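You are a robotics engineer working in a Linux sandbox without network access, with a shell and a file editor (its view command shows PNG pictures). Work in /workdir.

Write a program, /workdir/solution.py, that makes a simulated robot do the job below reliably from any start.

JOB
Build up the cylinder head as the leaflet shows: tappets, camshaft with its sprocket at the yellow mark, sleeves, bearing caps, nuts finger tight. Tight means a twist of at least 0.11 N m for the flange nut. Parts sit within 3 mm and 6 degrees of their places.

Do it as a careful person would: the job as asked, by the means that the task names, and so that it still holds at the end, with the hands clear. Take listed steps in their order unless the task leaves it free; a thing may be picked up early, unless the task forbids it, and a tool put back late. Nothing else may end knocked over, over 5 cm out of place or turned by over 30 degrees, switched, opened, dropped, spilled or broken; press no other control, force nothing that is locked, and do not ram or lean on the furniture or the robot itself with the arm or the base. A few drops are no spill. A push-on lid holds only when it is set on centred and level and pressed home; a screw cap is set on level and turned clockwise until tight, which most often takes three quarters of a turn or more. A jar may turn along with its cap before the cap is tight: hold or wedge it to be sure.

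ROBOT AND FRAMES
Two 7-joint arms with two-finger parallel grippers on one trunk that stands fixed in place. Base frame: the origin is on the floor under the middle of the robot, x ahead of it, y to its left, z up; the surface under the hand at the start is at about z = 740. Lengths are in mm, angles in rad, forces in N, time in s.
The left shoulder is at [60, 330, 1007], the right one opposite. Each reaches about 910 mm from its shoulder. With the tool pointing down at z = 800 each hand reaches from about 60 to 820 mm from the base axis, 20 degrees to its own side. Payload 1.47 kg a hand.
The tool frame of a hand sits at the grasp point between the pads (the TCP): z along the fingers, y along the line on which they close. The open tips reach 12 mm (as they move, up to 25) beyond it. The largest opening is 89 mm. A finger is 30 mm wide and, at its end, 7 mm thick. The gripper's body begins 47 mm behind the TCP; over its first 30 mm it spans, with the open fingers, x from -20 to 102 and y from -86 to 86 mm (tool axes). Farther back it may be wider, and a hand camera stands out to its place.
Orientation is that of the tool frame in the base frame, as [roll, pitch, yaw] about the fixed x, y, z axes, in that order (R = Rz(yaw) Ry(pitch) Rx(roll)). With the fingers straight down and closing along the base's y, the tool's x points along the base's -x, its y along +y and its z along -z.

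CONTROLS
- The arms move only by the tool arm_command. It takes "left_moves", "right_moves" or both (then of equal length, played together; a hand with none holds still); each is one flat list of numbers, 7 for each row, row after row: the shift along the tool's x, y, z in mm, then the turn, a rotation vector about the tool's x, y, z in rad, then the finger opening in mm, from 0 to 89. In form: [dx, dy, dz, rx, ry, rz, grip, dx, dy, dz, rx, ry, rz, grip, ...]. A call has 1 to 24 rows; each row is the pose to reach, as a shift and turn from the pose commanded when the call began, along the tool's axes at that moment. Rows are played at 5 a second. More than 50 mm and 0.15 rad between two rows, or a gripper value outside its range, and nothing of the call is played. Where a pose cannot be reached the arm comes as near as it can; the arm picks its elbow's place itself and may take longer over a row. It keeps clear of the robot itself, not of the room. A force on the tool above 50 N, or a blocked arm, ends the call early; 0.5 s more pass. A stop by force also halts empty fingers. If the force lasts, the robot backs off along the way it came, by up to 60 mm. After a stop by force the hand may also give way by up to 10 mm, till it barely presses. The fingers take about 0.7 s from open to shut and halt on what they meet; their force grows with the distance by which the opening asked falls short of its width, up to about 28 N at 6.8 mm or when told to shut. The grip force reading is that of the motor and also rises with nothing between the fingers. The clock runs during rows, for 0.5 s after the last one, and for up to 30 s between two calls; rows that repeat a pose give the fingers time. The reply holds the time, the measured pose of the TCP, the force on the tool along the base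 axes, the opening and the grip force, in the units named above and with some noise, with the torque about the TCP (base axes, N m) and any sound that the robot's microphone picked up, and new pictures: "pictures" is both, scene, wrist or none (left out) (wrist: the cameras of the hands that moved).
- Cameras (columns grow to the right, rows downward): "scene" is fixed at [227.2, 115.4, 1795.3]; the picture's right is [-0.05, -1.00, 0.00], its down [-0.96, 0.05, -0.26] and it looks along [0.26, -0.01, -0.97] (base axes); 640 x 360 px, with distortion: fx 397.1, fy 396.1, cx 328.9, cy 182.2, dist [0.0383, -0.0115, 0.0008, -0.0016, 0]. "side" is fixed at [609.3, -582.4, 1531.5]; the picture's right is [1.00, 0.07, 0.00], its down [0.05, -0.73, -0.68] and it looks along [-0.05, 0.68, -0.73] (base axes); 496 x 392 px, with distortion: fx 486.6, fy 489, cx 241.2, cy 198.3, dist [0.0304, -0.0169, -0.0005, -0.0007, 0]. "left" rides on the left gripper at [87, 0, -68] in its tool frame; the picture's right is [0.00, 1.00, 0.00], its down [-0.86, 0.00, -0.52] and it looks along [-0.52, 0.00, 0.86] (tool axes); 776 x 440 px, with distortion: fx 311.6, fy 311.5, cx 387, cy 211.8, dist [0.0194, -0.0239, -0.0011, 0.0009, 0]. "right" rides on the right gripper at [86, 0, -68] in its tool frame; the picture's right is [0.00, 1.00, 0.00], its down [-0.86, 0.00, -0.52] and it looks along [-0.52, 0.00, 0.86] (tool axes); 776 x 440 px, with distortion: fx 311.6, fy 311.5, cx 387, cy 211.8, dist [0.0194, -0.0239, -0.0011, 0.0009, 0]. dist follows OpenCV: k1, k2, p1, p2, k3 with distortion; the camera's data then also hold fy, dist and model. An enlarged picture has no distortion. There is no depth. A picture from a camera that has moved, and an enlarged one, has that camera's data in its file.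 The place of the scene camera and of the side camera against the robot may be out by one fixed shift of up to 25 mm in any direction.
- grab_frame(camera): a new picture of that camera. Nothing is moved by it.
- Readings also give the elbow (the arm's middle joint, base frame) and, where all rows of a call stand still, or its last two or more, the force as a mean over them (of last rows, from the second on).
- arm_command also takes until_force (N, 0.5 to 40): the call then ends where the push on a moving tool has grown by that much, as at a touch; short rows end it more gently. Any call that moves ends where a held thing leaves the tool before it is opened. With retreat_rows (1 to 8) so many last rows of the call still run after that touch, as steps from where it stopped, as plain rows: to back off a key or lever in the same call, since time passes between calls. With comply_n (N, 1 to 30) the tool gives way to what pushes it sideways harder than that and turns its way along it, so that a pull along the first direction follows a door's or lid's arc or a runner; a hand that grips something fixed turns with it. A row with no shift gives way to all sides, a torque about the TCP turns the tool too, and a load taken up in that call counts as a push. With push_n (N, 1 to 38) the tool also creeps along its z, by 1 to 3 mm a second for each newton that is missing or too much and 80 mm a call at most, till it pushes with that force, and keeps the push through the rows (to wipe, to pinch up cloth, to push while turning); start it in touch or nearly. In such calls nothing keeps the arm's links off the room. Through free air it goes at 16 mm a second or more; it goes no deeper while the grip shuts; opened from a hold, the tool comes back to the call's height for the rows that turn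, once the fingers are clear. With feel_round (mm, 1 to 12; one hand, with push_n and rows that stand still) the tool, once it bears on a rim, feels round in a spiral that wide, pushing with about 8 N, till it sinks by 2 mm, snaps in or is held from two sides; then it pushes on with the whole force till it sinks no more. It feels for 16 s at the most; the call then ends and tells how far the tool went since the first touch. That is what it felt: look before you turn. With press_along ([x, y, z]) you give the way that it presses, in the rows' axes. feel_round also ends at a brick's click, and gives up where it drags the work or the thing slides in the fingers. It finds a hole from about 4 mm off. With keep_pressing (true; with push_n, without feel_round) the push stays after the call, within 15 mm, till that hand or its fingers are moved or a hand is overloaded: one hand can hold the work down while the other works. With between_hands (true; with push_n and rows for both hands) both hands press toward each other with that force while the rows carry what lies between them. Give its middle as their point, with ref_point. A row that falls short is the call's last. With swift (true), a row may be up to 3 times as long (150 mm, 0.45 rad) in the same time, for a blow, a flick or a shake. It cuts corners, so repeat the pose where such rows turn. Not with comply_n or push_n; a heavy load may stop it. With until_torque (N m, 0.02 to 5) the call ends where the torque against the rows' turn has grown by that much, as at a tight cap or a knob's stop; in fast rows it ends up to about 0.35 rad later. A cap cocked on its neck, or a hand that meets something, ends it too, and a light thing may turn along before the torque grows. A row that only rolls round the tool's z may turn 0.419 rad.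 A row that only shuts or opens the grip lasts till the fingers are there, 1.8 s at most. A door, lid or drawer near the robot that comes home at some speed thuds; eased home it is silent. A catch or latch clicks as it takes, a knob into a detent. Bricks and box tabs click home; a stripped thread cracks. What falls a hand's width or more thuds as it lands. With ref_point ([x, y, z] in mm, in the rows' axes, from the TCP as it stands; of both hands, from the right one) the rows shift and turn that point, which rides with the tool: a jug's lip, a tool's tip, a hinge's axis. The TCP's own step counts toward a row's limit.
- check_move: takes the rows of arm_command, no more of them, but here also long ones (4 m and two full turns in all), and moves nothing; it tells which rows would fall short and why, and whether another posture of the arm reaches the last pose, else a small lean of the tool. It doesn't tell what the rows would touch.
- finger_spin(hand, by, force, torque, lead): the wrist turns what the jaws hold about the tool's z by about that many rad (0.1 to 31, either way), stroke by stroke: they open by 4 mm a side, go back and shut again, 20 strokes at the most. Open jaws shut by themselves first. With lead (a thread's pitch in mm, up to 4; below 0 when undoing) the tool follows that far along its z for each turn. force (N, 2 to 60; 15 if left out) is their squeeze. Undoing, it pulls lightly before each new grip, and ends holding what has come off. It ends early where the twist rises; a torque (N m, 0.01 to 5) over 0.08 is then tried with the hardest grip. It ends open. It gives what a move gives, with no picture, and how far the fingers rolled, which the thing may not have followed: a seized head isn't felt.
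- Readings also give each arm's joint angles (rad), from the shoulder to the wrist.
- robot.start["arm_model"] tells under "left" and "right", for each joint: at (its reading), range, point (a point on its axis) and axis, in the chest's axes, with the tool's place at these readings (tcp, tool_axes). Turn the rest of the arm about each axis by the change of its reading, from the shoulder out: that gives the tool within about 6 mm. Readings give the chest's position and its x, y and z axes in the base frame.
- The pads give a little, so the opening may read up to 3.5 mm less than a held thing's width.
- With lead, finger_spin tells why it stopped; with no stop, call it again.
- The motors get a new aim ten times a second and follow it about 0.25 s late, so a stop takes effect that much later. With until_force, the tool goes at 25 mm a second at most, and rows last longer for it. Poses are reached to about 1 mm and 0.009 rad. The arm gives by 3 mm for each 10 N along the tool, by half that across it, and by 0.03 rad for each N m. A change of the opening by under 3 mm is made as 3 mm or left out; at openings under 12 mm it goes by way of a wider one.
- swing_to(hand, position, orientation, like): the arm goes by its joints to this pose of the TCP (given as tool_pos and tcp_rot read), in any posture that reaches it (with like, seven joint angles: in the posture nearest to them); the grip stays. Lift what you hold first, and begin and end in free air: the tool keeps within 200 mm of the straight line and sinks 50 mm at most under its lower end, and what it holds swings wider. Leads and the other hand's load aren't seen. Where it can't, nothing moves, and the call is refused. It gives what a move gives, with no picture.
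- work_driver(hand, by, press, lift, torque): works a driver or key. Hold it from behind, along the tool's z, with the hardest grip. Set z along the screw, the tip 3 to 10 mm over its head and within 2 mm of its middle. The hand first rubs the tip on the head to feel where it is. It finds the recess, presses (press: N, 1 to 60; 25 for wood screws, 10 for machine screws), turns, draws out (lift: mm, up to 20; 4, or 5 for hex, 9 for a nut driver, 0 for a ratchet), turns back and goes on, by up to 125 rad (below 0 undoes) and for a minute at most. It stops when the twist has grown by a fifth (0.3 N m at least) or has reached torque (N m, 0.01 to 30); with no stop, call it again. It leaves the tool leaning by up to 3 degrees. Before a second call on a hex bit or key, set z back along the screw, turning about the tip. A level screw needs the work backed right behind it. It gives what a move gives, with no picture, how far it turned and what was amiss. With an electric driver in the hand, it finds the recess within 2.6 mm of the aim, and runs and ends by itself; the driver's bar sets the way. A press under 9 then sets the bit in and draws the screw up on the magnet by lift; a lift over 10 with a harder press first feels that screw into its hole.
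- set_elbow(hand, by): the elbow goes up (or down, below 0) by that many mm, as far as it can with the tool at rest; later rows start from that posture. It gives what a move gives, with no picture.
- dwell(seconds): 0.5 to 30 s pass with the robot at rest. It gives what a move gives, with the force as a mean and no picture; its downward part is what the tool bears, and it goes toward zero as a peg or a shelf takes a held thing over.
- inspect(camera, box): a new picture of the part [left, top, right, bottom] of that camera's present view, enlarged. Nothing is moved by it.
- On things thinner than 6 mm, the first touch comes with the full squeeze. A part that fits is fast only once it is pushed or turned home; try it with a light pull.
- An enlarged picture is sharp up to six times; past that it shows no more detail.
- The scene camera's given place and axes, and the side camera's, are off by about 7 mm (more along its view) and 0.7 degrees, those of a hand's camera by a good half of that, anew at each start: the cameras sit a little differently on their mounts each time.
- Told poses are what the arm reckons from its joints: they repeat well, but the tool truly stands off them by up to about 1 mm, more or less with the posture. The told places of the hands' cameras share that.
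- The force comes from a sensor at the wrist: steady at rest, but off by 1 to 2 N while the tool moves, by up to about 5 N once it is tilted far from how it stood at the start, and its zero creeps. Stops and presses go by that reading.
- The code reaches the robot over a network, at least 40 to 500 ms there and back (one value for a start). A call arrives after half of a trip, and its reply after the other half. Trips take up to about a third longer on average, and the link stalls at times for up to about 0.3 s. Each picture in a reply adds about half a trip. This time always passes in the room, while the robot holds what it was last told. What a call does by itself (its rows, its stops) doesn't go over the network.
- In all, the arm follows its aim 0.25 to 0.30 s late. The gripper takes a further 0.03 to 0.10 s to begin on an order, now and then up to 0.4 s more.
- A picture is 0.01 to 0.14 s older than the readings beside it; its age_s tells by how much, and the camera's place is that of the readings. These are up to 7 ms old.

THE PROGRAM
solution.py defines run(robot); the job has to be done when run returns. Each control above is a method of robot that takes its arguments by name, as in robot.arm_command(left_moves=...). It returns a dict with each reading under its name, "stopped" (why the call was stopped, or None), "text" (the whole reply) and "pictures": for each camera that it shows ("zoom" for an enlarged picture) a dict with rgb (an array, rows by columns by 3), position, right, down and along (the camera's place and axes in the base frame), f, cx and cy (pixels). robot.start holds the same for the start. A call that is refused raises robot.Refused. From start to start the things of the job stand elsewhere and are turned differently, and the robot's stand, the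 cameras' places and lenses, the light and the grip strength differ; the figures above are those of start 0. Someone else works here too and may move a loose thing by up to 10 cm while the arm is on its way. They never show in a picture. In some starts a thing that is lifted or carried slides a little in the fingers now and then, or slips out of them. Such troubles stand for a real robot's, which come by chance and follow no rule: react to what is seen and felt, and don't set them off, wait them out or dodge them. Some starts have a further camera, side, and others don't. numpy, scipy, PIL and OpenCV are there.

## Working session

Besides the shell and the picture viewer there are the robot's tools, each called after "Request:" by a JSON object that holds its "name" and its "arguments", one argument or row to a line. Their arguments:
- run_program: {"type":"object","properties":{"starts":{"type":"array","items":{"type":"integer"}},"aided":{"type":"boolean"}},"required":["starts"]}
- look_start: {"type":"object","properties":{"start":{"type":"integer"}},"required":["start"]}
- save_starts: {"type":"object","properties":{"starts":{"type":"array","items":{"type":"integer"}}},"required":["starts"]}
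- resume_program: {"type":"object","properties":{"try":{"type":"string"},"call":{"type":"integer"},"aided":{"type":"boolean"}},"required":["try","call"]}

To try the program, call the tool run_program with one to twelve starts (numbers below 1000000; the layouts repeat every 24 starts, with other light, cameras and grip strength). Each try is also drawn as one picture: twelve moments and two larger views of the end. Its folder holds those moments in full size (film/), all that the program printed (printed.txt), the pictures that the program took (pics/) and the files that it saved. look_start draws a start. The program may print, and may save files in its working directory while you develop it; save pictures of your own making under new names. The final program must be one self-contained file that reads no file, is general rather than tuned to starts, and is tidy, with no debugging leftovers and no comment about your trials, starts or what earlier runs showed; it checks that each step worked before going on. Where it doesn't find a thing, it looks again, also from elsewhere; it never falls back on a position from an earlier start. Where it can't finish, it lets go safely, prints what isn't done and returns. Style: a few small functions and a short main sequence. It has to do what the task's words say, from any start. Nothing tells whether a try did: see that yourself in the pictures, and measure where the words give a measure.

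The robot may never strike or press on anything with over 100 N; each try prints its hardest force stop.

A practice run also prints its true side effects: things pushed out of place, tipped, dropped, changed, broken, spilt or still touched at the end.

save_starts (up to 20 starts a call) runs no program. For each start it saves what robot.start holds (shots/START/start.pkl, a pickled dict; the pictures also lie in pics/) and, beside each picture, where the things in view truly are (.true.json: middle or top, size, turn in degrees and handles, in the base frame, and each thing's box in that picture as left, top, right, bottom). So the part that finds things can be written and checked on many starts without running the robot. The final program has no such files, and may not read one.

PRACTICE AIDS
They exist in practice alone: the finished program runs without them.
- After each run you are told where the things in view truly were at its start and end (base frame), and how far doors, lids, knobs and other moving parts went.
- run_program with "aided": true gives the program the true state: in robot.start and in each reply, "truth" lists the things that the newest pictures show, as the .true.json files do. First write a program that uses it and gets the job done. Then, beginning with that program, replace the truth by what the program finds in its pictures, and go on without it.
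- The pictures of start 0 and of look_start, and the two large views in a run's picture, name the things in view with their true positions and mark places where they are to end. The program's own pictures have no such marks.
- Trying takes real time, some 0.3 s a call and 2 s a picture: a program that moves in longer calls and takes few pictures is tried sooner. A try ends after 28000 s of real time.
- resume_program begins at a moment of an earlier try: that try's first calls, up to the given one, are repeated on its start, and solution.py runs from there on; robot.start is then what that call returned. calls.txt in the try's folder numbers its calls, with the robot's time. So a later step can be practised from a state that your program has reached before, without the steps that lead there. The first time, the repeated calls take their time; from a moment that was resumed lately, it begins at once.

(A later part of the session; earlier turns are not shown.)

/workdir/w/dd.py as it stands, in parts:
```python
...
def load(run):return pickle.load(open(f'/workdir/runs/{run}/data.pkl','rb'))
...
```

Request:
{"name": "run_program", "arguments": {
  "starts": [72,73,74,75,76,77,79,82,83,84,86,90],
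  "aided": false
}}

```text
start 72: the program ran to its end; ended at 1980 s after 849 calls; force stops 0; side effects: none; picture: runs/050_start72/film.png
truly, at the start (base frame, mm): small tappet middle [468.0, 260.0, 754.0], turned 34.0 degrees; large tappet middle [439.0, 50.0, 754.0], turned 5.0 degrees; large tappet middle [467.0, -10.0, 754.0], turned -71.0 degrees; small tappet middle [419.0, 204.0, 754.0], turned -128.0 degrees; small tappet middle [472.0, 105.0, 754.0], turned -176.0 degrees; large tappet middle [500.0, -145.0, 754.0], turned -95.0 degrees; camshaft middle [544.0, 51.0, 774.0], turned -87.0 degrees; dowel sleeve middle [457.0, 325.0, 748.0], turned -48.0 degrees; bearing cap middle [615.0, 351.0, 750.0], turned -121.0 degrees; dowel sleeve middle [555.0, 277.0, 748.0], turned 46.0 degrees; bearing cap middle [747.0, 364.0, 750.0], turned 74.0 degrees; flange nut middle [615.0, -173.0, 746.0], turned 3.0 degrees; flange nut middle [611.0, -133.0, 746.0], turned -50.0 degrees; flange nut middle [670.0, -209.0, 746.0], turned -29.0 degrees; flange nut middle [590.0, -211.0, 746.0], turned 65.0 degrees; camshaft rest middle [542.0, 67.0, 757.0], turned -87.0 degrees
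truly, at the end (base frame, mm): small tappet middle [680.0, 9.0, 815.0], turned 78.0 degrees; large tappet middle [675.0, 171.0, 815.0], turned -42.0 degrees; large tappet middle [677.0, 109.0, 815.0], turned -118.0 degrees; small tappet middle [673.0, 209.0, 815.0], turned 174.0 degrees; small tappet middle [678.0, 70.0, 815.0], turned 46.0 degrees; large tappet middle [681.0, -29.0, 815.0], turned -167.0 degrees; camshaft middle [678.0, 74.0, 849.0], turned -88.0 degrees; dowel sleeve middle [653.0, 39.0, 853.0], turned 25.0 degrees; bearing cap middle [676.0, 139.0, 860.0], turned -88.0 degrees; dowel sleeve middle [650.0, 139.0, 853.0], turned 53.0 degrees; bearing cap middle [679.0, 40.0, 860.0], turned -89.0 degrees; flange nut middle [705.0, 40.0, 877.0], turned 30.0 degrees; flange nut middle [702.0, 140.0, 877.0], turned -27.0 degrees; flange nut middle [653.0, 39.0, 877.0], turned 23.0 degrees; flange nut middle [650.0, 139.0, 877.0], turned 31.0 degrees; plug boot middle [452.0, -327.0, 749.0], turned -178.0 degrees

start 73: the program ran to its end; ended at 1776 s after 818 calls; force stops 0; side effects: none; picture: runs/050_start73/film.png
truly, at the start (base frame, mm): small tappet middle [458.0, 168.0, 754.0], turned -21.0 degrees; large tappet middle [477.0, -54.0, 754.0], turned -102.0 degrees; large tappet middle [510.0, -229.0, 754.0], turned -111.0 degrees; small tappet middle [475.0, 92.0, 754.0], turned -133.0 degrees; small tappet middle [475.0, 16.0, 754.0], turned -159.0 degrees; large tappet middle [451.0, -239.0, 754.0], turned -104.0 degrees; camshaft middle [546.0, -7.0, 774.0], turned -89.0 degrees; dowel sleeve middle [555.0, 260.0, 748.0], turned -161.0 degrees; bearing cap middle [614.0, 304.0, 750.0], turned 85.0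 degrees; dowel sleeve middle [515.0, 221.0, 748.0], turned -95.0 degrees; bearing cap middle [636.0, 236.0, 750.0], turned 73.0 degrees; flange nut middle [624.0, -197.0, 746.0], turned -157.0 degrees; flange nut middle [745.0, -246.0, 746.0], turned 91.0 degrees; flange nut middle [636.0, -315.0, 746.0], turned -16.0 degrees; flange nut middle [776.0, -197.0, 746.0], turned 158.0 degrees; camshaft rest middle [545.0, 9.0, 757.0], turned -89.0 degrees
truly, at the end (base frame, mm): small tappet middle [677.0, 114.0, 815.0], turned -81.0 degrees; large tappet middle [681.0, 15.0, 815.0], turned 155.0 degrees; large tappet middle [687.0, -123.0, 815.0], turned -46.0 degrees; small tappet middle [683.0, -23.0, 815.0], turned -41.0 degrees; small tappet middle [686.0, -85.0, 815.0], turned -45.0 degrees; large tappet middle [679.0, 77.0, 815.0], turned -142.0 degrees; camshaft middle [683.0, -20.0, 850.0], turned -88.0 degrees; dowel sleeve middle [654.0, 45.0, 853.0], turned -151.0 degrees; bearing cap middle [684.0, -54.0, 860.0], turned -88.0 degrees; dowel sleeve middle [658.0, -55.0, 853.0], turned -84.0 degrees; bearing cap middle [680.0, 46.0, 860.0], turned -88.0 degrees; flange nut middle [706.0, 47.0, 877.0], turned -151.0 degrees; flange nut middle [710.0, -53.0, 877.0], turned 74.0 degrees; flange nut middle [654.0, 45.0, 877.0], turned 143.0 degrees; flange nut middle [658.0, -55.0, 877.0], turned 113.0 degrees; plug boot middle [462.0, -424.0, 749.0], turned -178.0 degrees

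start 74: the program ran to its end; ended at 2611 s after 1023 calls; force stops 0; side effects: none; picture: runs/050_start74/film.png
truly, at the start (base frame, mm): small tappet middle [441.0, 132.0, 754.0], turned -34.0 degrees; large tappet middle [443.0, -82.0, 754.0], turned -90.0 degrees; large tappet middle [464.0, -171.0, 754.0], turned -111.0 degrees; small tappet middle [501.0, 126.0, 754.0], turned -94.0 degrees; small tappet middle [460.0, 74.0, 754.0], turned 4.0 degrees; large tappet middle [471.0, -258.0, 754.0], turned -14.0 degrees; camshaft middle [554.0, -64.0, 774.0], turned -99.0 degrees; dowel sleeve middle [465.0, 218.0, 748.0], turned -65.0 degrees; bearing cap middle [591.0, 226.0, 750.0], turned -54.0 degrees; dowel sleeve middle [539.0, 160.0, 748.0], turned -108.0 degrees; bearing cap middle [718.0, 198.0, 750.0], turned -169.0 degrees; flange nut middle [564.0, -255.0, 746.0], turned -68.0 degrees; flange nut middle [726.0, -283.0, 746.0], turned -132.0 degrees; flange nut middle [620.0, -390.0, 746.0], turned -173.0 degrees; flange nut middle [634.0, -331.0, 746.0], turned -79.0 degrees; camshaft rest middle [556.0, -48.0, 757.0], turned -99.0 degrees
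truly, at the end (base frame, mm): small tappet middle [695.0, 60.0, 815.0], turned 1.0 degrees; large tappet middle [690.0, -40.0, 815.0], turned 8.0 degrees; large tappet middle [693.0, 22.0, 815.0], turned 169.0 degrees; small tappet middle [688.0, -78.0, 815.0], turned -58.0 degrees; small tappet middle [686.0, -140.0, 815.0], turned 40.0 degrees; large tappet middle [684.0, -178.0, 815.0], turned 40.0 degrees; camshaft middle [688.0, -76.0, 850.0], turned -93.0 degrees; dowel sleeve middle [661.0, -107.0, 853.0], turned 62.0 degrees; bearing cap middle [687.0, -109.0, 860.0], turned -93.0 degrees; dowel sleeve middle [666.0, -8.0, 853.0], turned -163.0 degrees; bearing cap middle [692.0, -9.0, 860.0], turned -93.0 degrees; flange nut middle [665.0, -8.0, 877.0], turned 78.0 degrees; flange nut middle [717.0, -10.0, 877.0], turned -35.0 degrees; flange nut middle [661.0, -108.0, 877.0], turned -51.0 degrees; flange nut middle [713.0, -110.0, 877.0], turned 16.0 degrees; plug boot middle [434.0, -458.0, 749.0], turned 177.0 degrees

start 75: the program ran to its end; ended at 1836 s after 828 calls; force stops 0; side effects: none; picture: runs/050_start75/film.png
truly, at the start (base frame, mm): small tappet middle [418.0, 199.0, 754.0], turned 176.0 degrees; large tappet middle [383.0, -56.0, 754.0], turned -93.0 degrees; large tappet middle [395.0, -120.0, 754.0], turned -94.0 degrees; small tappet middle [420.0, 142.0, 754.0], turned -103.0 degrees; small tappet middle [387.0, 28.0, 754.0], turned 73.0 degrees; large tappet middle [370.0, -208.0, 754.0], turned -116.0 degrees; camshaft middle [488.0, -43.0, 774.0], turned -97.0 degrees; dowel sleeve middle [443.0, 272.0, 748.0], turned -118.0 degrees; bearing cap middle [746.0, 221.0, 750.0], turned 162.0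 degrees; dowel sleeve middle [477.0, 238.0, 748.0], turned -124.0 degrees; bearing cap middle [593.0, 222.0, 750.0], turned -87.0 degrees; flange nut middle [572.0, -223.0, 746.0], turned -64.0 degrees; flange nut middle [705.0, -224.0, 746.0], turned 36.0 degrees; flange nut middle [612.0, -304.0, 746.0], turned 17.0 degrees; flange nut middle [476.0, -307.0, 746.0], turned -168.0 degrees; camshaft rest middle [490.0, -27.0, 757.0], turned -97.0 degrees
truly, at the end (base frame, mm): small tappet middle [624.0, 101.0, 815.0], turned -111.0 degrees; large tappet middle [623.0, 63.0, 815.0], turned -137.0 degrees; large tappet middle [620.0, 1.0, 815.0], turned -137.0 degrees; small tappet middle [619.0, -37.0, 815.0], turned -65.0 degrees; small tappet middle [616.0, -99.0, 815.0], turned 112.0 degrees; large tappet middle [615.0, -137.0, 815.0], turned 174.0 degrees; camshaft middle [619.0, -34.0, 850.0], turned -92.0 degrees; dowel sleeve middle [592.0, -67.0, 853.0], turned 147.0 degrees; bearing cap middle [618.0, -68.0, 860.0], turned -93.0 degrees; dowel sleeve middle [596.0, 32.0, 853.0], turned -174.0 degrees; bearing cap middle [622.0, 31.0, 860.0], turned -92.0 degrees; flange nut middle [596.0, 33.0, 877.0], turned 79.0 degrees; flange nut middle [647.0, 31.0, 877.0], turned 25.0 degrees; flange nut middle [643.0, -69.0, 877.0], turned 87.0 degrees; flange nut middle [591.0, -67.0, 877.0], turned -101.0 degrees; plug boot middle [365.0, -418.0, 749.0], turned 178.0 degrees

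start 76: the program ran to its end; ended at 1766 s after 824 calls; force stops 0; side effects: none; picture: runs/050_start76/film.png
truly, at the start (base frame, mm): small tappet middle [458.0, 161.0, 754.0], turned 2.0 degrees; large tappet middle [465.0, -25.0, 754.0], turned 150.0 degrees; large tappet middle [539.0, -204.0, 754.0], turned -76.0 degrees; small tappet middle [423.0, 81.0, 754.0], turned 74.0 degrees; small tappet middle [482.0, 93.0, 754.0], turned -16.0 degrees; large tappet middle [464.0, -154.0, 754.0], turned 51.0 degrees; camshaft middle [576.0, -9.0, 774.0], turned -84.0 degrees; dowel sleeve middle [491.0, 280.0, 748.0], turned 35.0 degrees; bearing cap middle [752.0, 256.0, 750.0], turned -13.0 degrees; dowel sleeve middle [526.0, 227.0, 748.0], turned -1.0 degrees; bearing cap middle [660.0, 268.0, 750.0], turned 156.0 degrees; flange nut middle [614.0, -208.0, 746.0], turned 132.0 degrees; flange nut middle [824.0, -245.0, 746.0], turned -152.0 degrees; flange nut middle [546.0, -300.0, 746.0], turned 147.0 degrees; flange nut middle [759.0, -314.0, 746.0], turned -105.0 degrees; camshaft rest middle [574.0, 7.0, 757.0], turned -84.0 degrees
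truly, at the end (base frame, mm): small tappet middle [707.0, -79.0, 815.0], turned 16.0 degrees; large tappet middle [709.0, -117.0, 815.0], turned 113.0 degrees; large tappet middle [704.0, 21.0, 815.0], turned -98.0 degrees; small tappet middle [700.0, 121.0, 815.0], turned -66.0 degrees; small tappet middle [705.0, -17.0, 815.0], turned 34.0 degrees; large tappet middle [702.0, 83.0, 815.0], turned 4.0 degrees; camshaft middle [705.0, -14.0, 849.0], turned -88.0 degrees; dowel sleeve middle [680.0, -49.0, 853.0], turned -33.0 degrees; bearing cap middle [707.0, -48.0, 860.0], turned -88.0 degrees; dowel sleeve middle [677.0, 51.0, 853.0], turned -11.0 degrees; bearing cap middle [702.0, 52.0, 860.0], turned -88.0 degrees; flange nut middle [729.0, 53.0, 877.0], turned 153.0 degrees; flange nut middle [732.0, -47.0, 877.0], turned -105.0 degrees; flange nut middle [677.0, 51.0, 877.0], turned 84.0 degrees; flange nut middle [680.0, -49.0, 877.0], turned 72.0 degrees; plug boot middle [481.0, -416.0, 749.0], turned -178.0 degrees

start 77: the program ran to its end; ended at 1757 s after 810 calls; force stops 0; side effects: none; picture: runs/050_start77/film.png
truly, at the start (base frame, mm): small tappet middle [617.0, 214.0, 754.0], turned 116.0 degrees; large tappet middle [469.0, -71.0, 754.0], turned -30.0 degrees; large tappet middle [452.0, -162.0, 754.0], turned -70.0 degrees; small tappet middle [478.0, 161.0, 754.0], turned -101.0 degrees; small tappet middle [478.0, 0.0, 754.0], turned 61.0 degrees; large tappet middle [471.0, -252.0, 754.0], turned -144.0 degrees; camshaft middle [571.0, -59.0, 774.0], turned -91.0 degrees; dowel sleeve middle [564.0, 234.0, 748.0], turned 80.0 degrees; bearing cap middle [704.0, 223.0, 750.0], turned -128.0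 degrees; dowel sleeve middle [462.0, 100.0, 748.0], turned -120.0 degrees; bearing cap middle [739.0, 160.0, 750.0], turned -82.0 degrees; flange nut middle [642.0, -276.0, 746.0], turned -129.0 degrees; flange nut middle [718.0, -242.0, 746.0], turned -154.0 degrees; flange nut middle [584.0, -252.0, 746.0], turned -43.0 degrees; flange nut middle [670.0, -323.0, 746.0], turned -42.0 degrees; camshaft rest middle [570.0, -43.0, 757.0], turned -91.0 degrees
truly, at the end (base frame, mm): small tappet middle [698.0, 83.0, 815.0], turned -1.0 degrees; large tappet middle [696.0, -17.0, 815.0], turned 112.0 degrees; large tappet middle [697.0, 45.0, 815.0], turned -82.0 degrees; small tappet middle [695.0, -55.0, 815.0], turned -65.0 degrees; small tappet middle [693.0, -117.0, 815.0], turned -180.0 degrees; large tappet middle [693.0, -155.0, 815.0], turned -85.0 degrees; camshaft middle [695.0, -52.0, 850.0], turned -91.0 degrees; dowel sleeve middle [668.0, -85.0, 853.0], turned 28.0 degrees; bearing cap middle [697.0, 14.0, 860.0], turned -91.0 degrees; dowel sleeve middle [671.0, 15.0, 853.0], turned 149.0 degrees; bearing cap middle [695.0, -86.0, 860.0], turned -92.0 degrees; flange nut middle [671.0, 15.0, 877.0], turned -40.0 degrees; flange nut middle [723.0, 13.0, 877.0], turned -95.0 degrees; flange nut middle [720.0, -87.0, 877.0], turned 78.0 degrees; flange nut middle [668.0, -85.0, 877.0], turned 10.0 degrees; plug boot middle [448.0, -440.0, 749.0], turned 179.0 degrees

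start 79: the program ran to its end; ended at 2065 s after 893 calls; force stops 0; side effects: none; picture: runs/050_start79/film.png
truly, at the start (base frame, mm): small tappet middle [503.0, 33.0, 754.0], turned -78.0 degrees; large tappet middle [390.0, -132.0, 754.0], turned -67.0 degrees; large tappet middle [408.0, -206.0, 754.0], turned -105.0 degrees; small tappet middle [473.0, 139.0, 754.0], turned 63.0 degrees; small tappet middle [395.0, -39.0, 754.0], turned -83.0 degrees; large tappet middle [497.0, -388.0, 754.0], turned 72.0 degrees; camshaft middle [496.0, -163.0, 774.0], turned -92.0 degrees; dowel sleeve middle [580.0, 210.0, 748.0], turned -132.0 degrees; bearing cap middle [659.0, 211.0, 750.0], turned -49.0 degrees; dowel sleeve middle [396.0, 15.0, 748.0], turned 164.0 degrees; bearing cap middle [705.0, 108.0, 750.0], turned -91.0 degrees; flange nut middle [585.0, -371.0, 746.0], turned -160.0 degrees; flange nut middle [621.0, -305.0, 746.0], turned 22.0 degrees; flange nut middle [583.0, -485.0, 746.0], turned 162.0 degrees; flange nut middle [637.0, -387.0, 746.0], turned 10.0 degrees; camshaft rest middle [496.0, -147.0, 757.0], turned -92.0 degrees
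truly, at the end (base frame, mm): small tappet middle [642.0, -106.0, 815.0], turned -40.0 degrees; large tappet middle [641.0, -68.0, 815.0], turned -7.0 degrees; large tappet middle [641.0, -6.0, 815.0], turned -134.0 degrees; small tappet middle [643.0, -168.0, 815.0], turned 101.0 degrees; small tappet middle [640.0, 32.0, 815.0], turned -110.0 degrees; large tappet middle [643.0, -205.0, 815.0], turned 152.0 degrees; camshaft middle [642.0, -103.0, 850.0], turned -89.0 degrees; dowel sleeve middle [616.0, -137.0, 853.0], turned 127.0 degrees; bearing cap middle [641.0, -37.0, 860.0], turned -89.0 degrees; dowel sleeve middle [615.0, -37.0, 853.0], turned 114.0 degrees; bearing cap middle [642.0, -136.0, 860.0], turned -90.0 degrees; flange nut middle [668.0, -136.0, 877.0], turned -100.0 degrees; flange nut middle [667.0, -36.0, 877.0], turned 72.0 degrees; flange nut middle [616.0, -137.0, 877.0], turned 132.0 degrees; flange nut middle [615.0, -37.0, 877.0], turned -39.0 degrees; plug boot middle [409.0, -499.0, 749.0], turned -179.0 degrees

start 82: the program ran to its end; ended at 2170 s after 884 calls; force stops 0; side effects: none; picture: runs/050_start82/film.png
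truly, at the start (base frame, mm): small tappet middle [439.0, 256.0, 754.0], turned 9.0 degrees; large tappet middle [419.0, -14.0, 754.0], turned -94.0 degrees; large tappet middle [395.0, -74.0, 754.0], turned 12.0 degrees; small tappet middle [550.0, 195.0, 754.0], turned -70.0 degrees; small tappet middle [441.0, 135.0, 754.0], turned 105.0 degrees; large tappet middle [490.0, -268.0, 754.0], turned -87.0 degrees; camshaft middle [517.0, -42.0, 774.0], turned -90.0 degrees; dowel sleeve middle [494.0, 300.0, 748.0], turned -50.0 degrees; bearing cap middle [580.0, 273.0, 750.0], turned 80.0 degrees; dowel sleeve middle [427.0, 178.0, 748.0], turned -136.0 degrees; bearing cap middle [765.0, 229.0, 750.0], turned -129.0 degrees; flange nut middle [585.0, -244.0, 746.0], turned -130.0 degrees; flange nut middle [699.0, -262.0, 746.0], turned 178.0 degrees; flange nut middle [617.0, -321.0, 746.0], turned 73.0 degrees; flange nut middle [780.0, -306.0, 746.0], turned -163.0 degrees; camshaft rest middle [517.0, -26.0, 757.0], turned -90.0 degrees
truly, at the end (base frame, mm): small tappet middle [665.0, -84.0, 815.0], turned 37.0 degrees; large tappet middle [670.0, 16.0, 815.0], turned -66.0 degrees; large tappet middle [673.0, 77.0, 815.0], turned -29.0 degrees; small tappet middle [675.0, 116.0, 815.0], turned -144.0 degrees; small tappet middle [668.0, -22.0, 815.0], turned 101.0 degrees; large tappet middle [663.0, -122.0, 815.0], turned -31.0 degrees; camshaft middle [668.0, -20.0, 849.0], turned -93.0 degrees; bearing cap middle [666.0, -53.0, 860.0], turned -93.0 degrees; bearing cap middle [671.0, 46.0, 860.0], turned -92.0 degrees; flange nut middle [697.0, 46.0, 877.0], turned 25.0 degrees; flange nut middle [692.0, -54.0, 877.0], turned -161.0 degrees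; flange nut middle [641.0, -52.0, 877.0], turned 19.0 degrees; flange nut middle [645.0, 48.0, 877.0], turned -92.0 degrees; plug boot middle [412.0, -401.0, 749.0], turned 177.0 degrees; plug boot middle [450.0, -403.0, 749.0], turned -3.0 degrees; plug boot middle [493.0, -405.0, 749.0], turned -3.0 degrees

start 83: the program ran to its end; ended at 1822 s after 808 calls; force stops 0; side effects: none; picture: runs/050_start83/film.png
truly, at the start (base frame, mm): small tappet middle [490.0, 261.0, 754.0], turned 18.0 degrees; large tappet middle [495.0, 101.0, 754.0], turned -92.0 degrees; large tappet middle [485.0, -144.0, 754.0], turned 19.0 degrees; small tappet middle [462.0, 177.0, 754.0], turned -142.0 degrees; small tappet middle [474.0, 46.0, 754.0], turned -117.0 degrees; large tappet middle [492.0, -236.0, 754.0], turned -35.0 degrees; camshaft middle [562.0, 33.0, 774.0], turned -94.0 degrees; dowel sleeve middle [484.0, 343.0, 748.0], turned -150.0 degrees; bearing cap middle [776.0, 295.0, 750.0], turned -80.0 degrees; dowel sleeve middle [595.0, 270.0, 748.0], turned -118.0 degrees; bearing cap middle [716.0, 247.0, 750.0], turned 78.0 degrees; flange nut middle [476.0, -52.0, 746.0], turned 33.0 degrees; flange nut middle [666.0, -204.0, 746.0], turned 109.0 degrees; flange nut middle [581.0, -249.0, 746.0], turned -40.0 degrees; flange nut middle [619.0, -201.0, 746.0], turned 51.0 degrees; camshaft rest middle [562.0, 49.0, 757.0], turned -94.0 degrees
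truly, at the end (base frame, mm): small tappet middle [688.0, 149.0, 815.0], turned -53.0 degrees; large tappet middle [688.0, 111.0, 815.0], turned -155.0 degrees; large tappet middle [686.0, 49.0, 815.0], turned -45.0 degrees; small tappet middle [683.0, -51.0, 815.0], turned -99.0 degrees; small tappet middle [685.0, 11.0, 815.0], turned -67.0 degrees; large tappet middle [682.0, -89.0, 815.0], turned 113.0 degrees; camshaft middle [685.0, 14.0, 849.0], turned -91.0 degrees; dowel sleeve middle [658.0, -19.0, 853.0], turned -74.0 degrees; bearing cap middle [687.0, 80.0, 860.0], turned -92.0 degrees; dowel sleeve middle [661.0, 80.0, 853.0], turned -107.0 degrees; bearing cap middle [684.0, -20.0, 860.0], turned -92.0 degrees; flange nut middle [713.0, 79.0, 877.0], turned 158.0 degrees; flange nut middle [658.0, -19.0, 877.0], turned 140.0 degrees; flange nut middle [661.0, 81.0, 877.0], turned 89.0 degrees; flange nut middle [710.0, -21.0, 877.0], turned -152.0 degrees; plug boot middle [438.0, -374.0, 749.0], turned 179.0 degrees

start 84: the program ran to its end; ended at 2135 s after 960 calls; force stops 0; side effects: none; picture: runs/050_start84/film.png
truly, at the start (base frame, mm): small tappet middle [550.0, 144.0, 754.0], turned -160.0 degrees; large tappet middle [503.0, -42.0, 754.0], turned -80.0 degrees; large tappet middle [502.0, -116.0, 754.0], turned 156.0 degrees; small tappet middle [636.0, 177.0, 754.0], turned -7.0 degrees; small tappet middle [518.0, 85.0, 754.0], turned 174.0 degrees; large tappet middle [579.0, -294.0, 754.0], turned -103.0 degrees; camshaft middle [615.0, -13.0, 774.0], turned -99.0 degrees; dowel sleeve middle [674.0, 243.0, 748.0], turned 159.0 degrees; bearing cap middle [609.0, 229.0, 750.0], turned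 -84.0 degrees; dowel sleeve middle [705.0, 224.0, 748.0], turned 84.0 degrees; bearing cap middle [818.0, 204.0, 750.0], turned -149.0 degrees; flange nut middle [530.0, -204.0, 746.0], turned -126.0 degrees; flange nut middle [763.0, -247.0, 746.0], turned 127.0 degrees; flange nut middle [605.0, -225.0, 746.0], turned -35.0 degrees; flange nut middle [668.0, -364.0, 746.0], turned -101.0 degrees; camshaft rest middle [616.0, 3.0, 757.0], turned -99.0 degrees
truly, at the end (base frame, mm): small tappet middle [738.0, -59.0, 815.0], turned -169.0 degrees; large tappet middle [741.0, -21.0, 815.0], turned -122.0 degrees; large tappet middle [746.0, 41.0, 815.0], turned -153.0 degrees; small tappet middle [750.0, 79.0, 815.0], turned 26.0 degrees; small tappet middle [733.0, -121.0, 815.0], turned 122.0 degrees; large tappet middle [729.0, -158.0, 815.0], turned 33.0 degrees; camshaft middle [738.0, -55.0, 850.0], turned -95.0 degrees; dowel sleeve middle [709.0, -87.0, 853.0], turned 61.0 degrees; bearing cap middle [745.0, 10.0, 860.0], turned -95.0 degrees; dowel sleeve middle [718.0, 12.0, 853.0], turned 11.0 degrees; bearing cap middle [735.0, -90.0, 860.0], turned -96.0 degrees; flange nut middle [718.0, 12.0, 877.0], turned -33.0 degrees; flange nut middle [770.0, 8.0, 877.0], turned -34.0 degrees; flange nut middle [761.0, -92.0, 877.0], turned 73.0 degrees; flange nut middle [709.0, -87.0, 877.0], turned -44.0 degrees; plug boot middle [467.0, -427.0, 749.0], turned 175.0 degrees

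start 86: the program ran to its end; ended at 606 s after 290 calls; force stops 0; side effects: none; picture: runs/050_start86/film.png
truly, at the start (base frame, mm): small tappet middle [370.0, 150.0, 754.0], turned -105.0 degrees; large tappet middle [333.0, -70.0, 754.0], turned 161.0 degrees; large tappet middle [300.0, -164.0, 754.0], turned 53.0 degrees; small tappet middle [365.0, 23.0, 754.0], turned 164.0 degrees; small tappet middle [296.0, 4.0, 754.0], turned -32.0 degrees; large tappet middle [334.0, -233.0, 754.0], turned -106.0 degrees; camshaft middle [420.0, -81.0, 774.0], turned -96.0 degrees; dowel sleeve middle [420.0, 165.0, 748.0], turned -45.0 degrees; bearing cap middle [666.0, 170.0, 750.0], turned -31.0 degrees; dowel sleeve middle [511.0, 187.0, 748.0], turned 20.0 degrees; bearing cap middle [481.0, 143.0, 750.0], turned -82.0 degrees; flange nut middle [495.0, -298.0, 746.0], turned 40.0 degrees; flange nut middle [629.0, -275.0, 746.0], turned 61.0 degrees; flange nut middle [453.0, -315.0, 746.0], turned 135.0 degrees; flange nut middle [487.0, -363.0, 746.0], turned 55.0 degrees; camshaft rest middle [421.0, -65.0, 757.0], turned -96.0 degrees
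truly, at the end (base frame, mm): small tappet middle [542.0, -169.0, 815.0], turned -82.0 degrees; large tappet middle [553.0, -69.0, 815.0], turned 128.0 degrees; large tappet middle [559.0, -7.0, 815.0], turned 20.0 degrees; small tappet middle [549.0, -107.0, 815.0], turned -158.0 degrees; small tappet middle [563.0, 30.0, 815.0], turned -18.0 degrees; large tappet middle [538.0, -206.0, 815.0], turned -178.0 degrees; camshaft middle [420.0, -81.0, 774.0], turned -96.0 degrees; dowel sleeve middle [420.0, 165.0, 748.0], turned -45.0 degrees; bearing cap middle [666.0, 170.0, 750.0], turned -31.0 degrees; dowel sleeve middle [511.0, 187.0, 748.0], turned 20.0 degrees; bearing cap middle [481.0, 143.0, 750.0], turned -82.0 degrees; flange nut middle [357.0, 83.0, 746.0], turned 141.0 degrees; flange nut middle [629.0, -275.0, 746.0], turned 61.0 degrees; flange nut middle [453.0, -315.0, 746.0], turned 135.0 degrees; flange nut middle [487.0, -363.0, 746.0], turned 55.0 degrees; plug boot middle [309.0, -475.0, 749.0], turned -6.0 degrees
Stopped: the right arm fell short. Not done: camshaft, sleeve, sleeve, bearing cap, bearing cap, nut, nut, nut, nut

start 90: the program ran to its end; ended at 1745 s after 791 calls; force stops 0; side effects: none; picture: runs/050_start90/film.png
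truly, at the start (base frame, mm): small tappet middle [446.0, 113.0, 754.0], turned -119.0 degrees; large tappet middle [459.0, -134.0, 754.0], turned -55.0 degrees; large tappet middle [479.0, -253.0, 754.0], turned -79.0 degrees; small tappet middle [449.0, 19.0, 754.0], turned -67.0 degrees; small tappet middle [450.0, -35.0, 754.0], turned 82.0 degrees; large tappet middle [469.0, -350.0, 754.0], turned 8.0 degrees; camshaft middle [556.0, -95.0, 774.0], turned -91.0 degrees; dowel sleeve middle [491.0, 211.0, 748.0], turned -93.0 degrees; bearing cap middle [594.0, 197.0, 750.0], turned -159.0 degrees; dowel sleeve middle [595.0, 132.0, 748.0], turned -180.0 degrees; bearing cap middle [687.0, 174.0, 750.0], turned -97.0 degrees; flange nut middle [611.0, -366.0, 746.0], turned -131.0 degrees; flange nut middle [645.0, -313.0, 746.0], turned 11.0 degrees; flange nut middle [607.0, -324.0, 746.0], turned -27.0 degrees; flange nut middle [554.0, -284.0, 746.0], turned -146.0 degrees; camshaft rest middle [555.0, -79.0, 757.0], turned -91.0 degrees
truly, at the end (base frame, mm): large tappet middle [673.0, -53.0, 815.0], turned -82.0 degrees; large tappet middle [674.0, 9.0, 815.0], turned -127.0 degrees; small tappet middle [673.0, -92.0, 815.0], turned -28.0 degrees; small tappet middle [673.0, -153.0, 815.0], turned 133.0 degrees; large tappet middle [672.0, -191.0, 815.0], turned 78.0 degrees; camshaft middle [673.0, -89.0, 850.0], turned -90.0 degrees; bearing cap middle [673.0, -123.0, 860.0], turned -90.0 degrees; dowel sleeve middle [648.0, -22.0, 853.0], turned 124.0 degrees; bearing cap middle [673.0, -22.0, 860.0], turned -91.0 degrees; flange nut middle [700.0, -23.0, 877.0], turned -152.0 degrees; flange nut middle [699.0, -123.0, 877.0], turned 78.0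 degrees; flange nut middle [648.0, -22.0, 877.0], turned 23.0 degrees; flange nut middle [647.0, -122.0, 877.0], turned -109.0 degrees; plug boot middle [433.0, -481.0, 749.0], turned 180.0 degrees; plug boot middle [471.0, -481.0, 749.0], turned 0.0 degrees; plug boot middle [514.0, -481.0, 749.0], turned 0.0 degrees
```

```bash
cd /workdir; tail -40 runs/050_start86/calls.txt | cut -c1-260; ls runs/050_start86; ls runs/050_start86/pics | tail -8
```

```text
251 493.9 s arm_command
252 495.0 s arm_command
253 497.9 s arm_command
254 499.2 s arm_command
255 500.7 s arm_command
256 506.4 s arm_command
257 509.6 s arm_command
258 514.3 s arm_command
259 515.4 s arm_command
260 517.9 s arm_command
261 521.1 s arm_command
262 522.2 s arm_command
263 522.4 s inspect
264 524.4 s arm_command
265 525.5 s arm_command
266 525.7 s inspect
267 540.5 s arm_command
268 541.9 s swing_to
269 546.8 s arm_command
270 548.8 s arm_command
271 549.0 s grab_frame
272 553.1 s arm_command
273 554.1 s swing_to
274 559.4 s arm_command
275 561.3 s arm_command
276 561.5 s inspect
277 563.4 s arm_command
278 564.5 s arm_command
279 564.7 s inspect
280 578.2 s arm_command
281 583.7 s arm_command
282 585.4 s arm_command
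283 586.6 s swing_to
284 592.2 s arm_command
285 594.5 s arm_command
286 600.1 s arm_command
287 602.1 s arm_command
288 603.2 s swing_to
289 604.3 s arm_command
290 605.4 s arm_command
calls.txt
film
film.png
pics
printed.txt
solution.py
306_zoom.json
306_zoom.png
312_left.json
312_left.png
317_zoom.json
317_zoom.png
320_zoom.json
320_zoom.png
```

View /workdir/runs/050_start86/film.png

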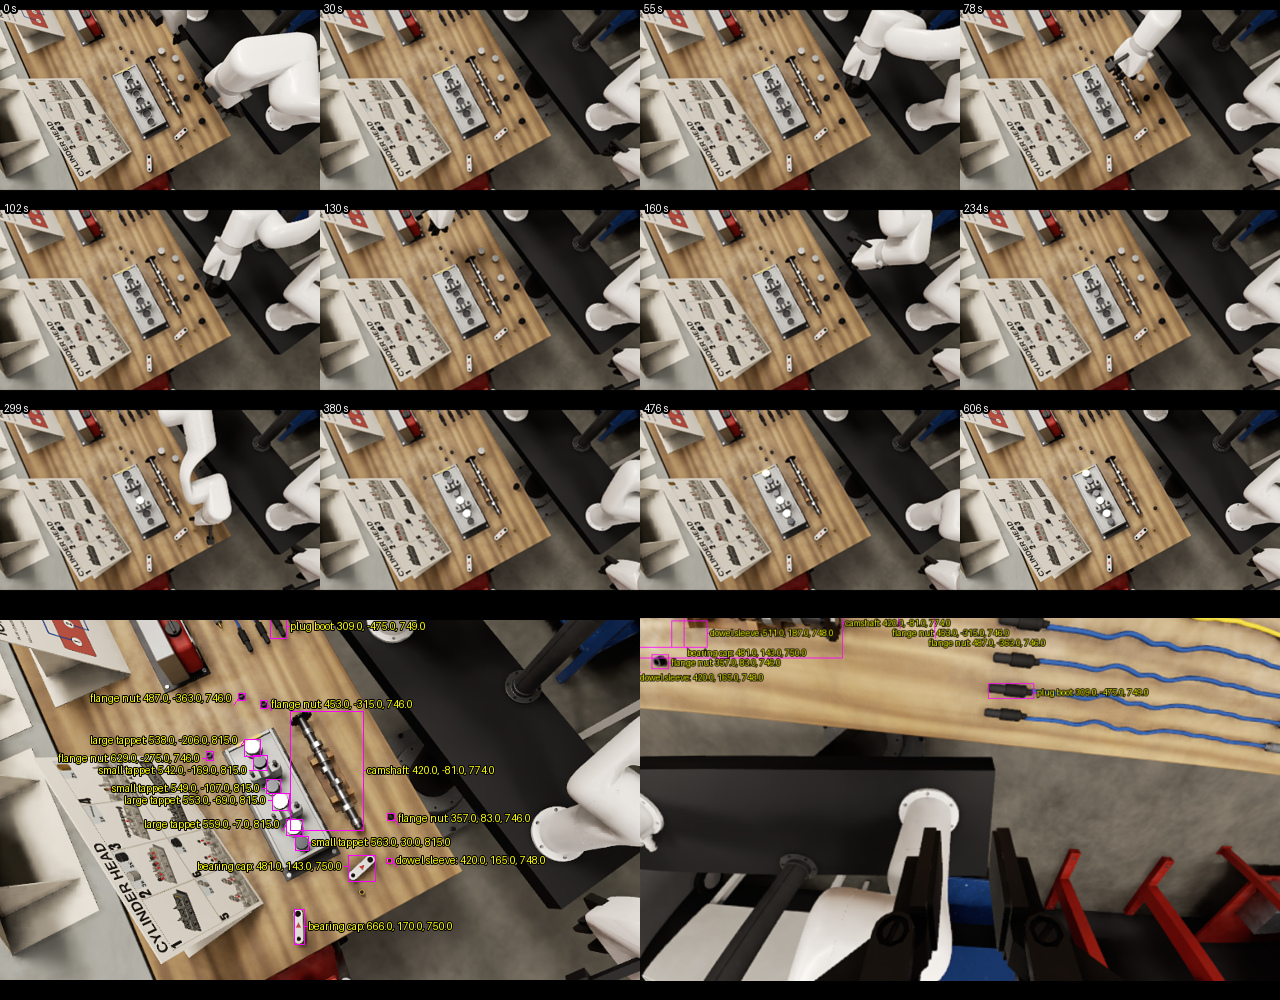

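```bash
cd /workdir; cat w/replay.py; cat w/r80.py; ls runs/050_start86/pics | grep json | tail -22 | tr '\n' ' '; cat dbuild.py; cat src/zdebug.txt
```

```text
# rebuild calibration of a clean run from its saved pictures
import sys,os,json,glob,pickle,time;os.chdir('/workdir')
exec(''.join(open(f).read() for f in sorted(glob.glob('/workdir/src/[a-z]_*.py'))))
from PIL import Image
np.set_printoptions(precision=2,suppress=True,linewidth=190)
def pic(run,n):
    f=glob.glob(f'runs/{run}/pics/{n:03d}_*.png')[0] if isinstance(n,int) else f'runs/{run}/pics/{n}.png'
    return dict(json.load(open(f[:-4]+'.json')),rgb=np.array(Image.open(f).convert('RGB')))
def numbers(run):return sorted({int(os.path.basename(f).split('_')[0]) for f in glob.glob(f'runs/{run}/pics/*.png')})
class FakeRobot:
    start=pickle.load(open('shots/0/start.pkl','rb'))
def fake_cell(run):
    cell=Cell(FakeRobot)
    for h in cell.hands:
        h.queue=[];h.move=h.travel=lambda *a,**k:None;h.park=lambda:None
        def look(at=None,width=None,h=h):
            v=View(pic(run,h.queue.pop(0)),h.correction);h.pose=v.told@inv(h.mount);v.fingers=[s.moved(h.pose) for s in finger_solids(h.gap)];return v
        h.look=look
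    return cell
def calibrated(run,xy,yaw):
    cell=fake_cell(run);f=f'/tmp/cal_{run}.pkl';n=numbers(run)
    if not os.path.exists(f):
        for h,q in zip(cell.hands[::-1],(n[3:7],n[7:11])):
            h.queue=q;calibrate(h,frame(*xy,BENCH,np.radians(yaw)))
        pickle.dump([(h.head,h.correction) for h in cell.hands],open(f,'wb'))
    for h,(a,b) in zip(cell.hands,pickle.load(open(f,'rb'))):h.head,h.correction=a,b
    cell.head=cell.hands[0].head;return cell
def angles_of(pose):return np.array([np.arctan2(-pose[2, 1], -pose[2, 2]), np.arcsin(-pose[2, 0]), heading(pose)])
def ang(p):return np.degrees(angles_of(p)).round()
def desc(pl):return pl and f"{pl.part.shape.name} {pl.hand.side} {pl.start[:2,3].round()} {ang(pl.start@pl.grasp.pose)}>{ang(pl.goal@pl.grasp.pose)} w{pl.grasp.width:.1f} bite{pl.part.shape.middle(inv(pl.grasp.pose))} tip {tip_length(pl.grasp.width):.1f} goal {pl.goal[:3,3].round()} d{pl.drop}"
exec(open('/workdir/w/replay.py').read())
run='047_start80';cell=calibrated(run,(675.5,-100),-90.7);print(cell.head[:3,3],np.degrees(heading(cell.head)))
cell.mounted=SEATS[:9];cell.note(Part(CAP,frame(697,171,740,np.radians(76))))
for x,y in (576,-278),(702,-337),(531,-266),(644,-487):cell.note(Part(NUT,frame(x,y,740)))
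cell.found+=[Part(NUT,frame(x,y,740)) for x,y in [(474,70),(457,-163),(399,-191),(427,-13),(475,-95),(464,-267),(541,193),(556,137),(698,113)]]
cell.rest=[s.moved(frame(546,-57,774,np.radians(-87))) for s in CAMSHAFT_REST]
h=cell.hands[0];h.gap=15
vantage=lambda *a:(h,[None,None])
for q in (497,500),(511,514):
    vs=[View(pic(run,n),h.correction) for n in q]
    rays=[unit(v.pose[:3,:3]@np.r_[(v.size/2-v.centre)/v.focal,1]) for v in vs]
    t=np.linalg.lstsq(np.c_[rays[0],-rays[1]],vs[1].eye-vs[0].eye,rcond=None)[0];point=vs[0].eye+rays[0]*t[0]
    h.queue=list(q);t=time.time();pose,score=examine(cell,CAP,point);print(point,'->',CAP.middle(pose),pose[:3,2],pose[:3,1],score,time.time()-t)
    p=Part(CAP,pose);cell.loose.append(p);print(p.upright,desc(choose(cell,SEATS[9])));cell.loose.remove(p)
212_zoom.json 222_zoom.json 223_zoom.json 228_zoom.json 235_right.json 236_zoom.json 245_zoom.json 246_zoom.json 253_zoom.json 259_zoom.json 266_left.json 267_zoom.json 274_zoom.json 275_zoom.json 280_zoom.json 287_right.json 288_zoom.json 303_zoom.json 306_zoom.json 312_left.json 317_zoom.json 320_zoom.json #!/usr/bin/env python3
# dbuild.py [stop=N] [resume=run/cpNN.pkl] [extra=file]
import sys,glob,base64,pickle,py_compile
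o=dict(a.split('=') for a in sys.argv[1:])
s=''.join(open(f).read() for f in sorted(glob.glob('/workdir/src/[a-z]_*.py')))
r=''
if 'resume' in o:b=open(o['resume'],'rb').read();r=base64.b64encode(b).decode();print('resume at call',pickle.loads(b)['call'])
s+=f"\nDROPS=[{o.get('drops','')}]\nSTOP={o.get('stop',99)}\nRESUME={r!r}\n"+open('/workdir/src/zdebug.txt').read()
if 'extra' in o:s+=open(o['extra']).read()
open('/workdir/solution.py','w').write(s);py_compile.compile('/workdir/solution.py',doraise=True)

# ======== debug hooks ========
import pickle,time,sys,base64,traceback,os
np.set_printoptions(precision=2,suppress=True,linewidth=190)
LOG=open('log.txt','w');T0=time.time();CALLS=[0];NPIC=[0];ROBOT=[None]
def log(*a):print(f'[{CALLS[0]}]',*a,file=LOG,flush=True)
DEBUG=log
def tw(p):return to_twist(p)*[1,1,1,57.3,57.3,57.3]
class Counting:
    def __init__(s,r):s.r=r;s.start=r.start;s.Refused=r.Refused
    def __getattr__(s,n):
        f=getattr(s.r,n)
        def g(**k):
            r=f(**k);CALLS[0]+=1;s.last=r;return r
        return g
_vi=View.__init__
def vi(self,picture,correction,fingers=()):
    _vi(self,picture,correction);self.fingers=list(fingers);self.picture=picture;self.correction=correction
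View.__init__=vi
_refine=refine
SHOW={'see_held','see_head','see_seated','see_loose'}
def overlay(view,shape,pose,blockers,name):
    im=view.picture['rgb'][:,:,::-1].copy()
    for u in view.project(shape.visible(pose,view.eye,view.fingers+list(blockers))[0]):
        if abs(u).max()<2000:cv2.circle(im,(int(u[0]*16),int(u[1]*16)),14,(0,255,0),-1,cv2.LINE_AA,4)
    cv2.putText(im,name,(5,15),0,.5,(0,0,255),1);cv2.imwrite(name+'.jpg',im)
def refine(view,shape,guess,slack,span=1.5,blockers=(),axes=None):
    pose,score=_refine(view,shape,guess,slack,span,blockers,axes)
    f=sys._getframe(1);names=[f.f_code.co_name,f.f_back.f_code.co_name]
    who=next((n for n in names if n in SHOW),None)
    if who:
        a=guess if axes is None else axes
        log('  fit',who,shape.name,'d',tw(inv(a)@pose@inv(guess)@a),'score %.2f'%score)
        name='v%04d_%s'%(CALLS[0],who)
        if who=='see_held' or score>getattr(view,'best',-1):
            view.best=score;overlay(view,shape,pose,blockers,name)
            pickle.dump(dict(pic={k:v for k,v in view.picture.items() if k!='rgb'},corr=view.correction,fingers=[(s.pose,s.half,s.radius) for s in view.fingers],
              blockers=[(s.pose,s.half,s.radius) for s in blockers],shape=shape.name,guess=getattr(view,'guess0',guess),pose=pose,axes=axes,png=cv2.imencode('.png',view.picture['rgb'])[1]),open(name+'.pkl','wb'))
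        view.guess0=getattr(view,'guess0',guess)
    return pose,score
_play=Hand.play
def play(self,poses,grips=None,**o):
    r=_play(self,poses,grips,**o);who=sys._getframe(1).f_code.co_name
    if r or who not in('move','turn','grip_anew','set_grip'):log('  play',who,self.side[0],len(poses),'err',(self.pose-poses[-1])[:3,3],'z %.1f'%self.pose[2,3],'F',self.reading('wrist_force'),'T',self.reading('torque'),'gap',self.gap,(self.reply['stopped'] or '')[:75], 'SOUND '+self.reply['text'][self.reply['text'].find('sound'):][:80].replace('\n',' ') if 'sound' in self.reply['text'] else '')
    return r
Hand.play=play
def wrap(name,before=None,after=None):
    f=globals()[name]
    def g(*a,**k):
        if before:before(*a,**k)
        try:r=f(*a,**k)
        except Trouble as e:
            if not getattr(e,'told',0):log('TROUBLE in',name,e);print('TROUBLE',CALLS[0],name,e);e.told=1
            raise
        if after:after(r,*a,**k)
        return r
    globals()[name]=g
def angles_of(pose):return np.array([np.arctan2(-pose[2, 1], -pose[2, 2]), np.arcsin(-pose[2, 0]), heading(pose)])
def ang(p):return np.degrees(angles_of(p)).round()
wrap('pick',lambda c,p:log('PICK',p.part.shape.name,p.hand.side,'at',p.start[:2,3],ang(p.start@p.grasp.pose),'->',(inv(c.head)@p.goal)[:2,3].round(),ang(p.goal@p.grasp.pose),'drop',p.drop,'comfort %.0f %.0f'%(p.hand.comfort(p.start@p.grasp.pose),p.hand.comfort(p.goal@p.grasp.pose)),'t %.0f'%(time.time()-T0)))
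wrap('insert',None,lambda r,c,p,*a:log('INSERTED joints',p.hand.reading('joint angles')))
wrap('press_home')
def truth(name):return [(t.get('centre'),t.get('tilt')) for t in getattr(ROBOT[0],'last',{}).get('truth',[]) if t['name'].endswith(name)]
wrap('set_down',lambda c,p:log('SETDOWN',p.goal[:3,3],'hand',p.hand.pose[:3,3],p.hand.gap,truth(p.part.shape.name)),lambda r,c,p:log('AFTER',truth(p.part.shape.name)))
wrap('choose')
wrap('see_seated',None,lambda r,*a:log('SEATED',np.round(r,2)))
wrap('calibrate',None,lambda r,h,g:log('CAL',h.side,h.head[:3,3],np.degrees(heading(h.head)).round(2),tw(h.correction)))
wrap('fit_head',None,lambda r,h,g,p:log('  fit_head',h.side,r[1][:3,3],np.degrees(heading(r[1])).round(2),round(r[2],2)))
wrap('take_stock',None,lambda r,h,c,*a:log('STOCK',[(p.shape.name[:3]+('' if p.upright else '~%.0f'%p.pose[2,2]),*p.middle[:2].astype(int).tolist()) for p in c.loose]))
SH={s.name:s for s in(SMALL_TAPPET,LARGE_TAPPET,SLEEVE,CAP,NUT,CAMSHAFT)}
def pack(v):return dict(pic={k:x for k,x in v.picture.items() if k!='rgb'},corr=v.correction,fingers=[(s.pose,s.half,s.radius) for s in v.fingers],png=cv2.imencode('.jpg',v.picture['rgb'],[1,97])[1])
def unpack(d):return View(dict(d['pic'],rgb=cv2.imdecode(d['png'],1)),d['corr'],[Solid(*s) for s in d['fingers']])
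def state(cell):return dict(call=CALLS[0],head=cell.head,found=[(p.shape.name,p.pose) for p in cell.found],loose=[(p.shape.name,p.pose) for p in cell.loose],mounted=[(p.shape.name,p.pose) for p in cell.mounted],rest=[(s.pose,s.half,s.radius) for s in cell.rest],
      at_work=cell.hands.index(cell.at_work),hands=[dict(head=h.head,correction=h.correction,mount=h.mount,grip=h.grip,lens={k:v for k,v in h.lens.picture.items() if k!='rgb'}) for h in cell.hands])
def checkpoint(cell):
    pickle.dump(dict(state(cell),views={k:pack(v) for k,v in cell.views.items()}),open('cp%02d.pkl'%len(cell.mounted),'wb'));log('CHECKPOINT',len(cell.mounted),'call',CALLS[0],'t %.0f'%(time.time()-T0))
def before_mount(c,s):
    checkpoint(c)
    if len(c.mounted)>=STOP:raise SystemExit
wrap('mount',before_mount)
SEEN=[]
_look=Hand.look
def look(self,at=None,width=None):
    v=_look(self,at,width);f=sys._getframe(1);who=f.f_code.co_name
    if who in('examine','look_down','identify','see_loose','find_camshaft') and f.f_locals['cell'].at_work:
        SEEN.append(dict(pack(v),who=who,state=state(f.f_locals['cell']),at=at,lookout=f.f_locals.get('lookout'),shape=getattr(f.f_locals.get('shape'),'name',0),truth=ROBOT[0].last.get('truth'),side=self.side,tool=self.pose,gap=self.gap))
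    return v
Hand.look=look
wrap('examine',None,lambda r,c,s,p:log('EXAMINE',s.name,p.round(),'->',None if r[0] is None else (s.middle(r[0]).round(1),r[0][:3,2].round(2)),'%.2f'%r[1],truth(s.name),'t %.0f'%(time.time()-T0)))
wrap('screw_down');wrap('tighten')
_run=run
def restore(robot):
    st=pickle.loads(base64.b64decode(RESUME));CALLS[0]=st['call']
    robot.start=dict(robot.start);robot.start['pictures']={s:dict(h['lens'],rgb=np.zeros((440,776,3),np.uint8)) for s,h in zip(('left','right'),st['hands'])}
    robot.start.setdefault('chest position',[0,0,1006.9])
    if 'left_tool_pos' not in robot.start or 'right_tool_pos' not in robot.start:
        r=robot.dwell(seconds=.5);robot.start.update({k:v for k,v in r.items() if k!='pictures'})
    cell=Cell(robot);cell.head=st['head'];cell.found=[Part(SH[n],p) for n,p in st['found']];cell.views={k:unpack(d) for k,d in st['views'].items()};cell.at_work=cell.hands[st['at_work']]
    cell.loose=[next((q for q in cell.found if np.array_equal(q.pose,p)),Part(SH[n],p)) for n,p in st['loose']];cell.mounted=[Part(SH[n],p) for n,p in st['mounted']];cell.rest=[Solid(*s) for s in st['rest']]
    for h,d in zip(cell.hands,st['hands']):h.head,h.correction,h.mount,h.grip=d['head'],d['correction'],d['mount'],d['grip']
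    return cell

_carry=carry;RNG=np.random.default_rng()
def carry(cell,plan,goal):
    n=len(cell.mounted);h=plan.hand
    if sys._getframe(1).f_code.co_name=='insert' and n in DROPS:
        DROPS.remove(n);goals=[*plan_way(cell,plan,goal),goal];path=[p for a,b in zip((h.aim,*goals),goals) for p in h.line(a,b,20.)]
        k=int(RNG.integers(1,min(22,len(path)-1)));at=apply(inv(cell.head),(path[k]@plan.held)[:3,3]).round();log('TESTDROP row',k,'of',len(path),at);print('TESTDROP',CALLS[0],n,at)
        h.play(path[:k+2],[h.grip]*(k-1)+[min(89,h.gap+8)]*3);h.set_grip(0);raise Trouble('test drop')
    return _carry(cell,plan,goal)
def run(robot):
    robot=ROBOT[0]=Counting(robot)
    try:
        if RESUME:
            cell=restore(robot)
            if 'experiment' in globals():return experiment(cell)
            for seat in SEATS[len(cell.mounted):]:
                mount(cell,seat)
                if seat.shape is CAMSHAFT:survey(cell)
            for h in cell.hands:withdraw(h)
        else:_run(robot)
    except SystemExit:pass
    except Trouble as e:log(traceback.format_exc());print('STOPPED',e)
    finally:pickle.dump(SEEN,open('seen.pkl','wb'))
    print('real %.0f s'%(time.time()-T0))
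```

```bash
cd /workdir; python3 -c "
import cv2,numpy as np,json
fs=['288_zoom','303_zoom','306_zoom','312_left','317_zoom','320_zoom']
ims=[cv2.resize(cv2.imread(f'runs/050_start86/pics/{f}.png'),(600,340)) for f in fs]
cv2.imwrite('/tmp/m.jpg',np.vstack([np.hstack(ims[:2]),np.hstack(ims[2:4]),np.hstack(ims[4:])]))
for f in fs:
    j=json.load(open(f'runs/050_start86/pics/{f}.json'));print(f,np.round(j['position']),np.round(j['along'],2))
"; ls runs/050_start86/pics | grep json | head -50 | tr '\n' ' '
```

```text
288_zoom [ 556. -364.  877.] [-0.35  0.39 -0.86]
303_zoom [ 363.  139. 1060.] [-0.24  0.   -0.97]
306_zoom [ 351.   30. 1060.] [-0.25 -0.   -0.97]
312_left [ 335.   73. 1079.] [-0.  0. -1.]
317_zoom [ 359.  139. 1060.] [-0.24  0.   -0.97]
320_zoom [ 349.   30. 1059.] [-0.24 -0.   -0.97]
000_left.json 000_right.json 000_scene.json 000_side.json 005_right.json 006_zoom.json 009_zoom.json 011_zoom.json 014_zoom.json 016_zoom.json 022_zoom.json 025_zoom.json 027_zoom.json 030_zoom.json 033_left.json 035_zoom.json 036_zoom.json 037_zoom.json 038_zoom.json 040_zoom.json 041_zoom.json 042_zoom.json 043_zoom.json 044_zoom.json 048_left.json 049_zoom.json 056_right.json 057_zoom.json 058_zoom.json 059_zoom.json 060_zoom.json 064_right.json 065_zoom.json 069_right.json 076_left.json 077_zoom.json 078_zoom.json 081_left.json 082_zoom.json 084_zoom.json 090_right.json 091_zoom.json 092_zoom.json 096_right.json 097_zoom.json 098_zoom.json 102_right.json 103_zoom.json 104_zoom.json 110_left.json 
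```

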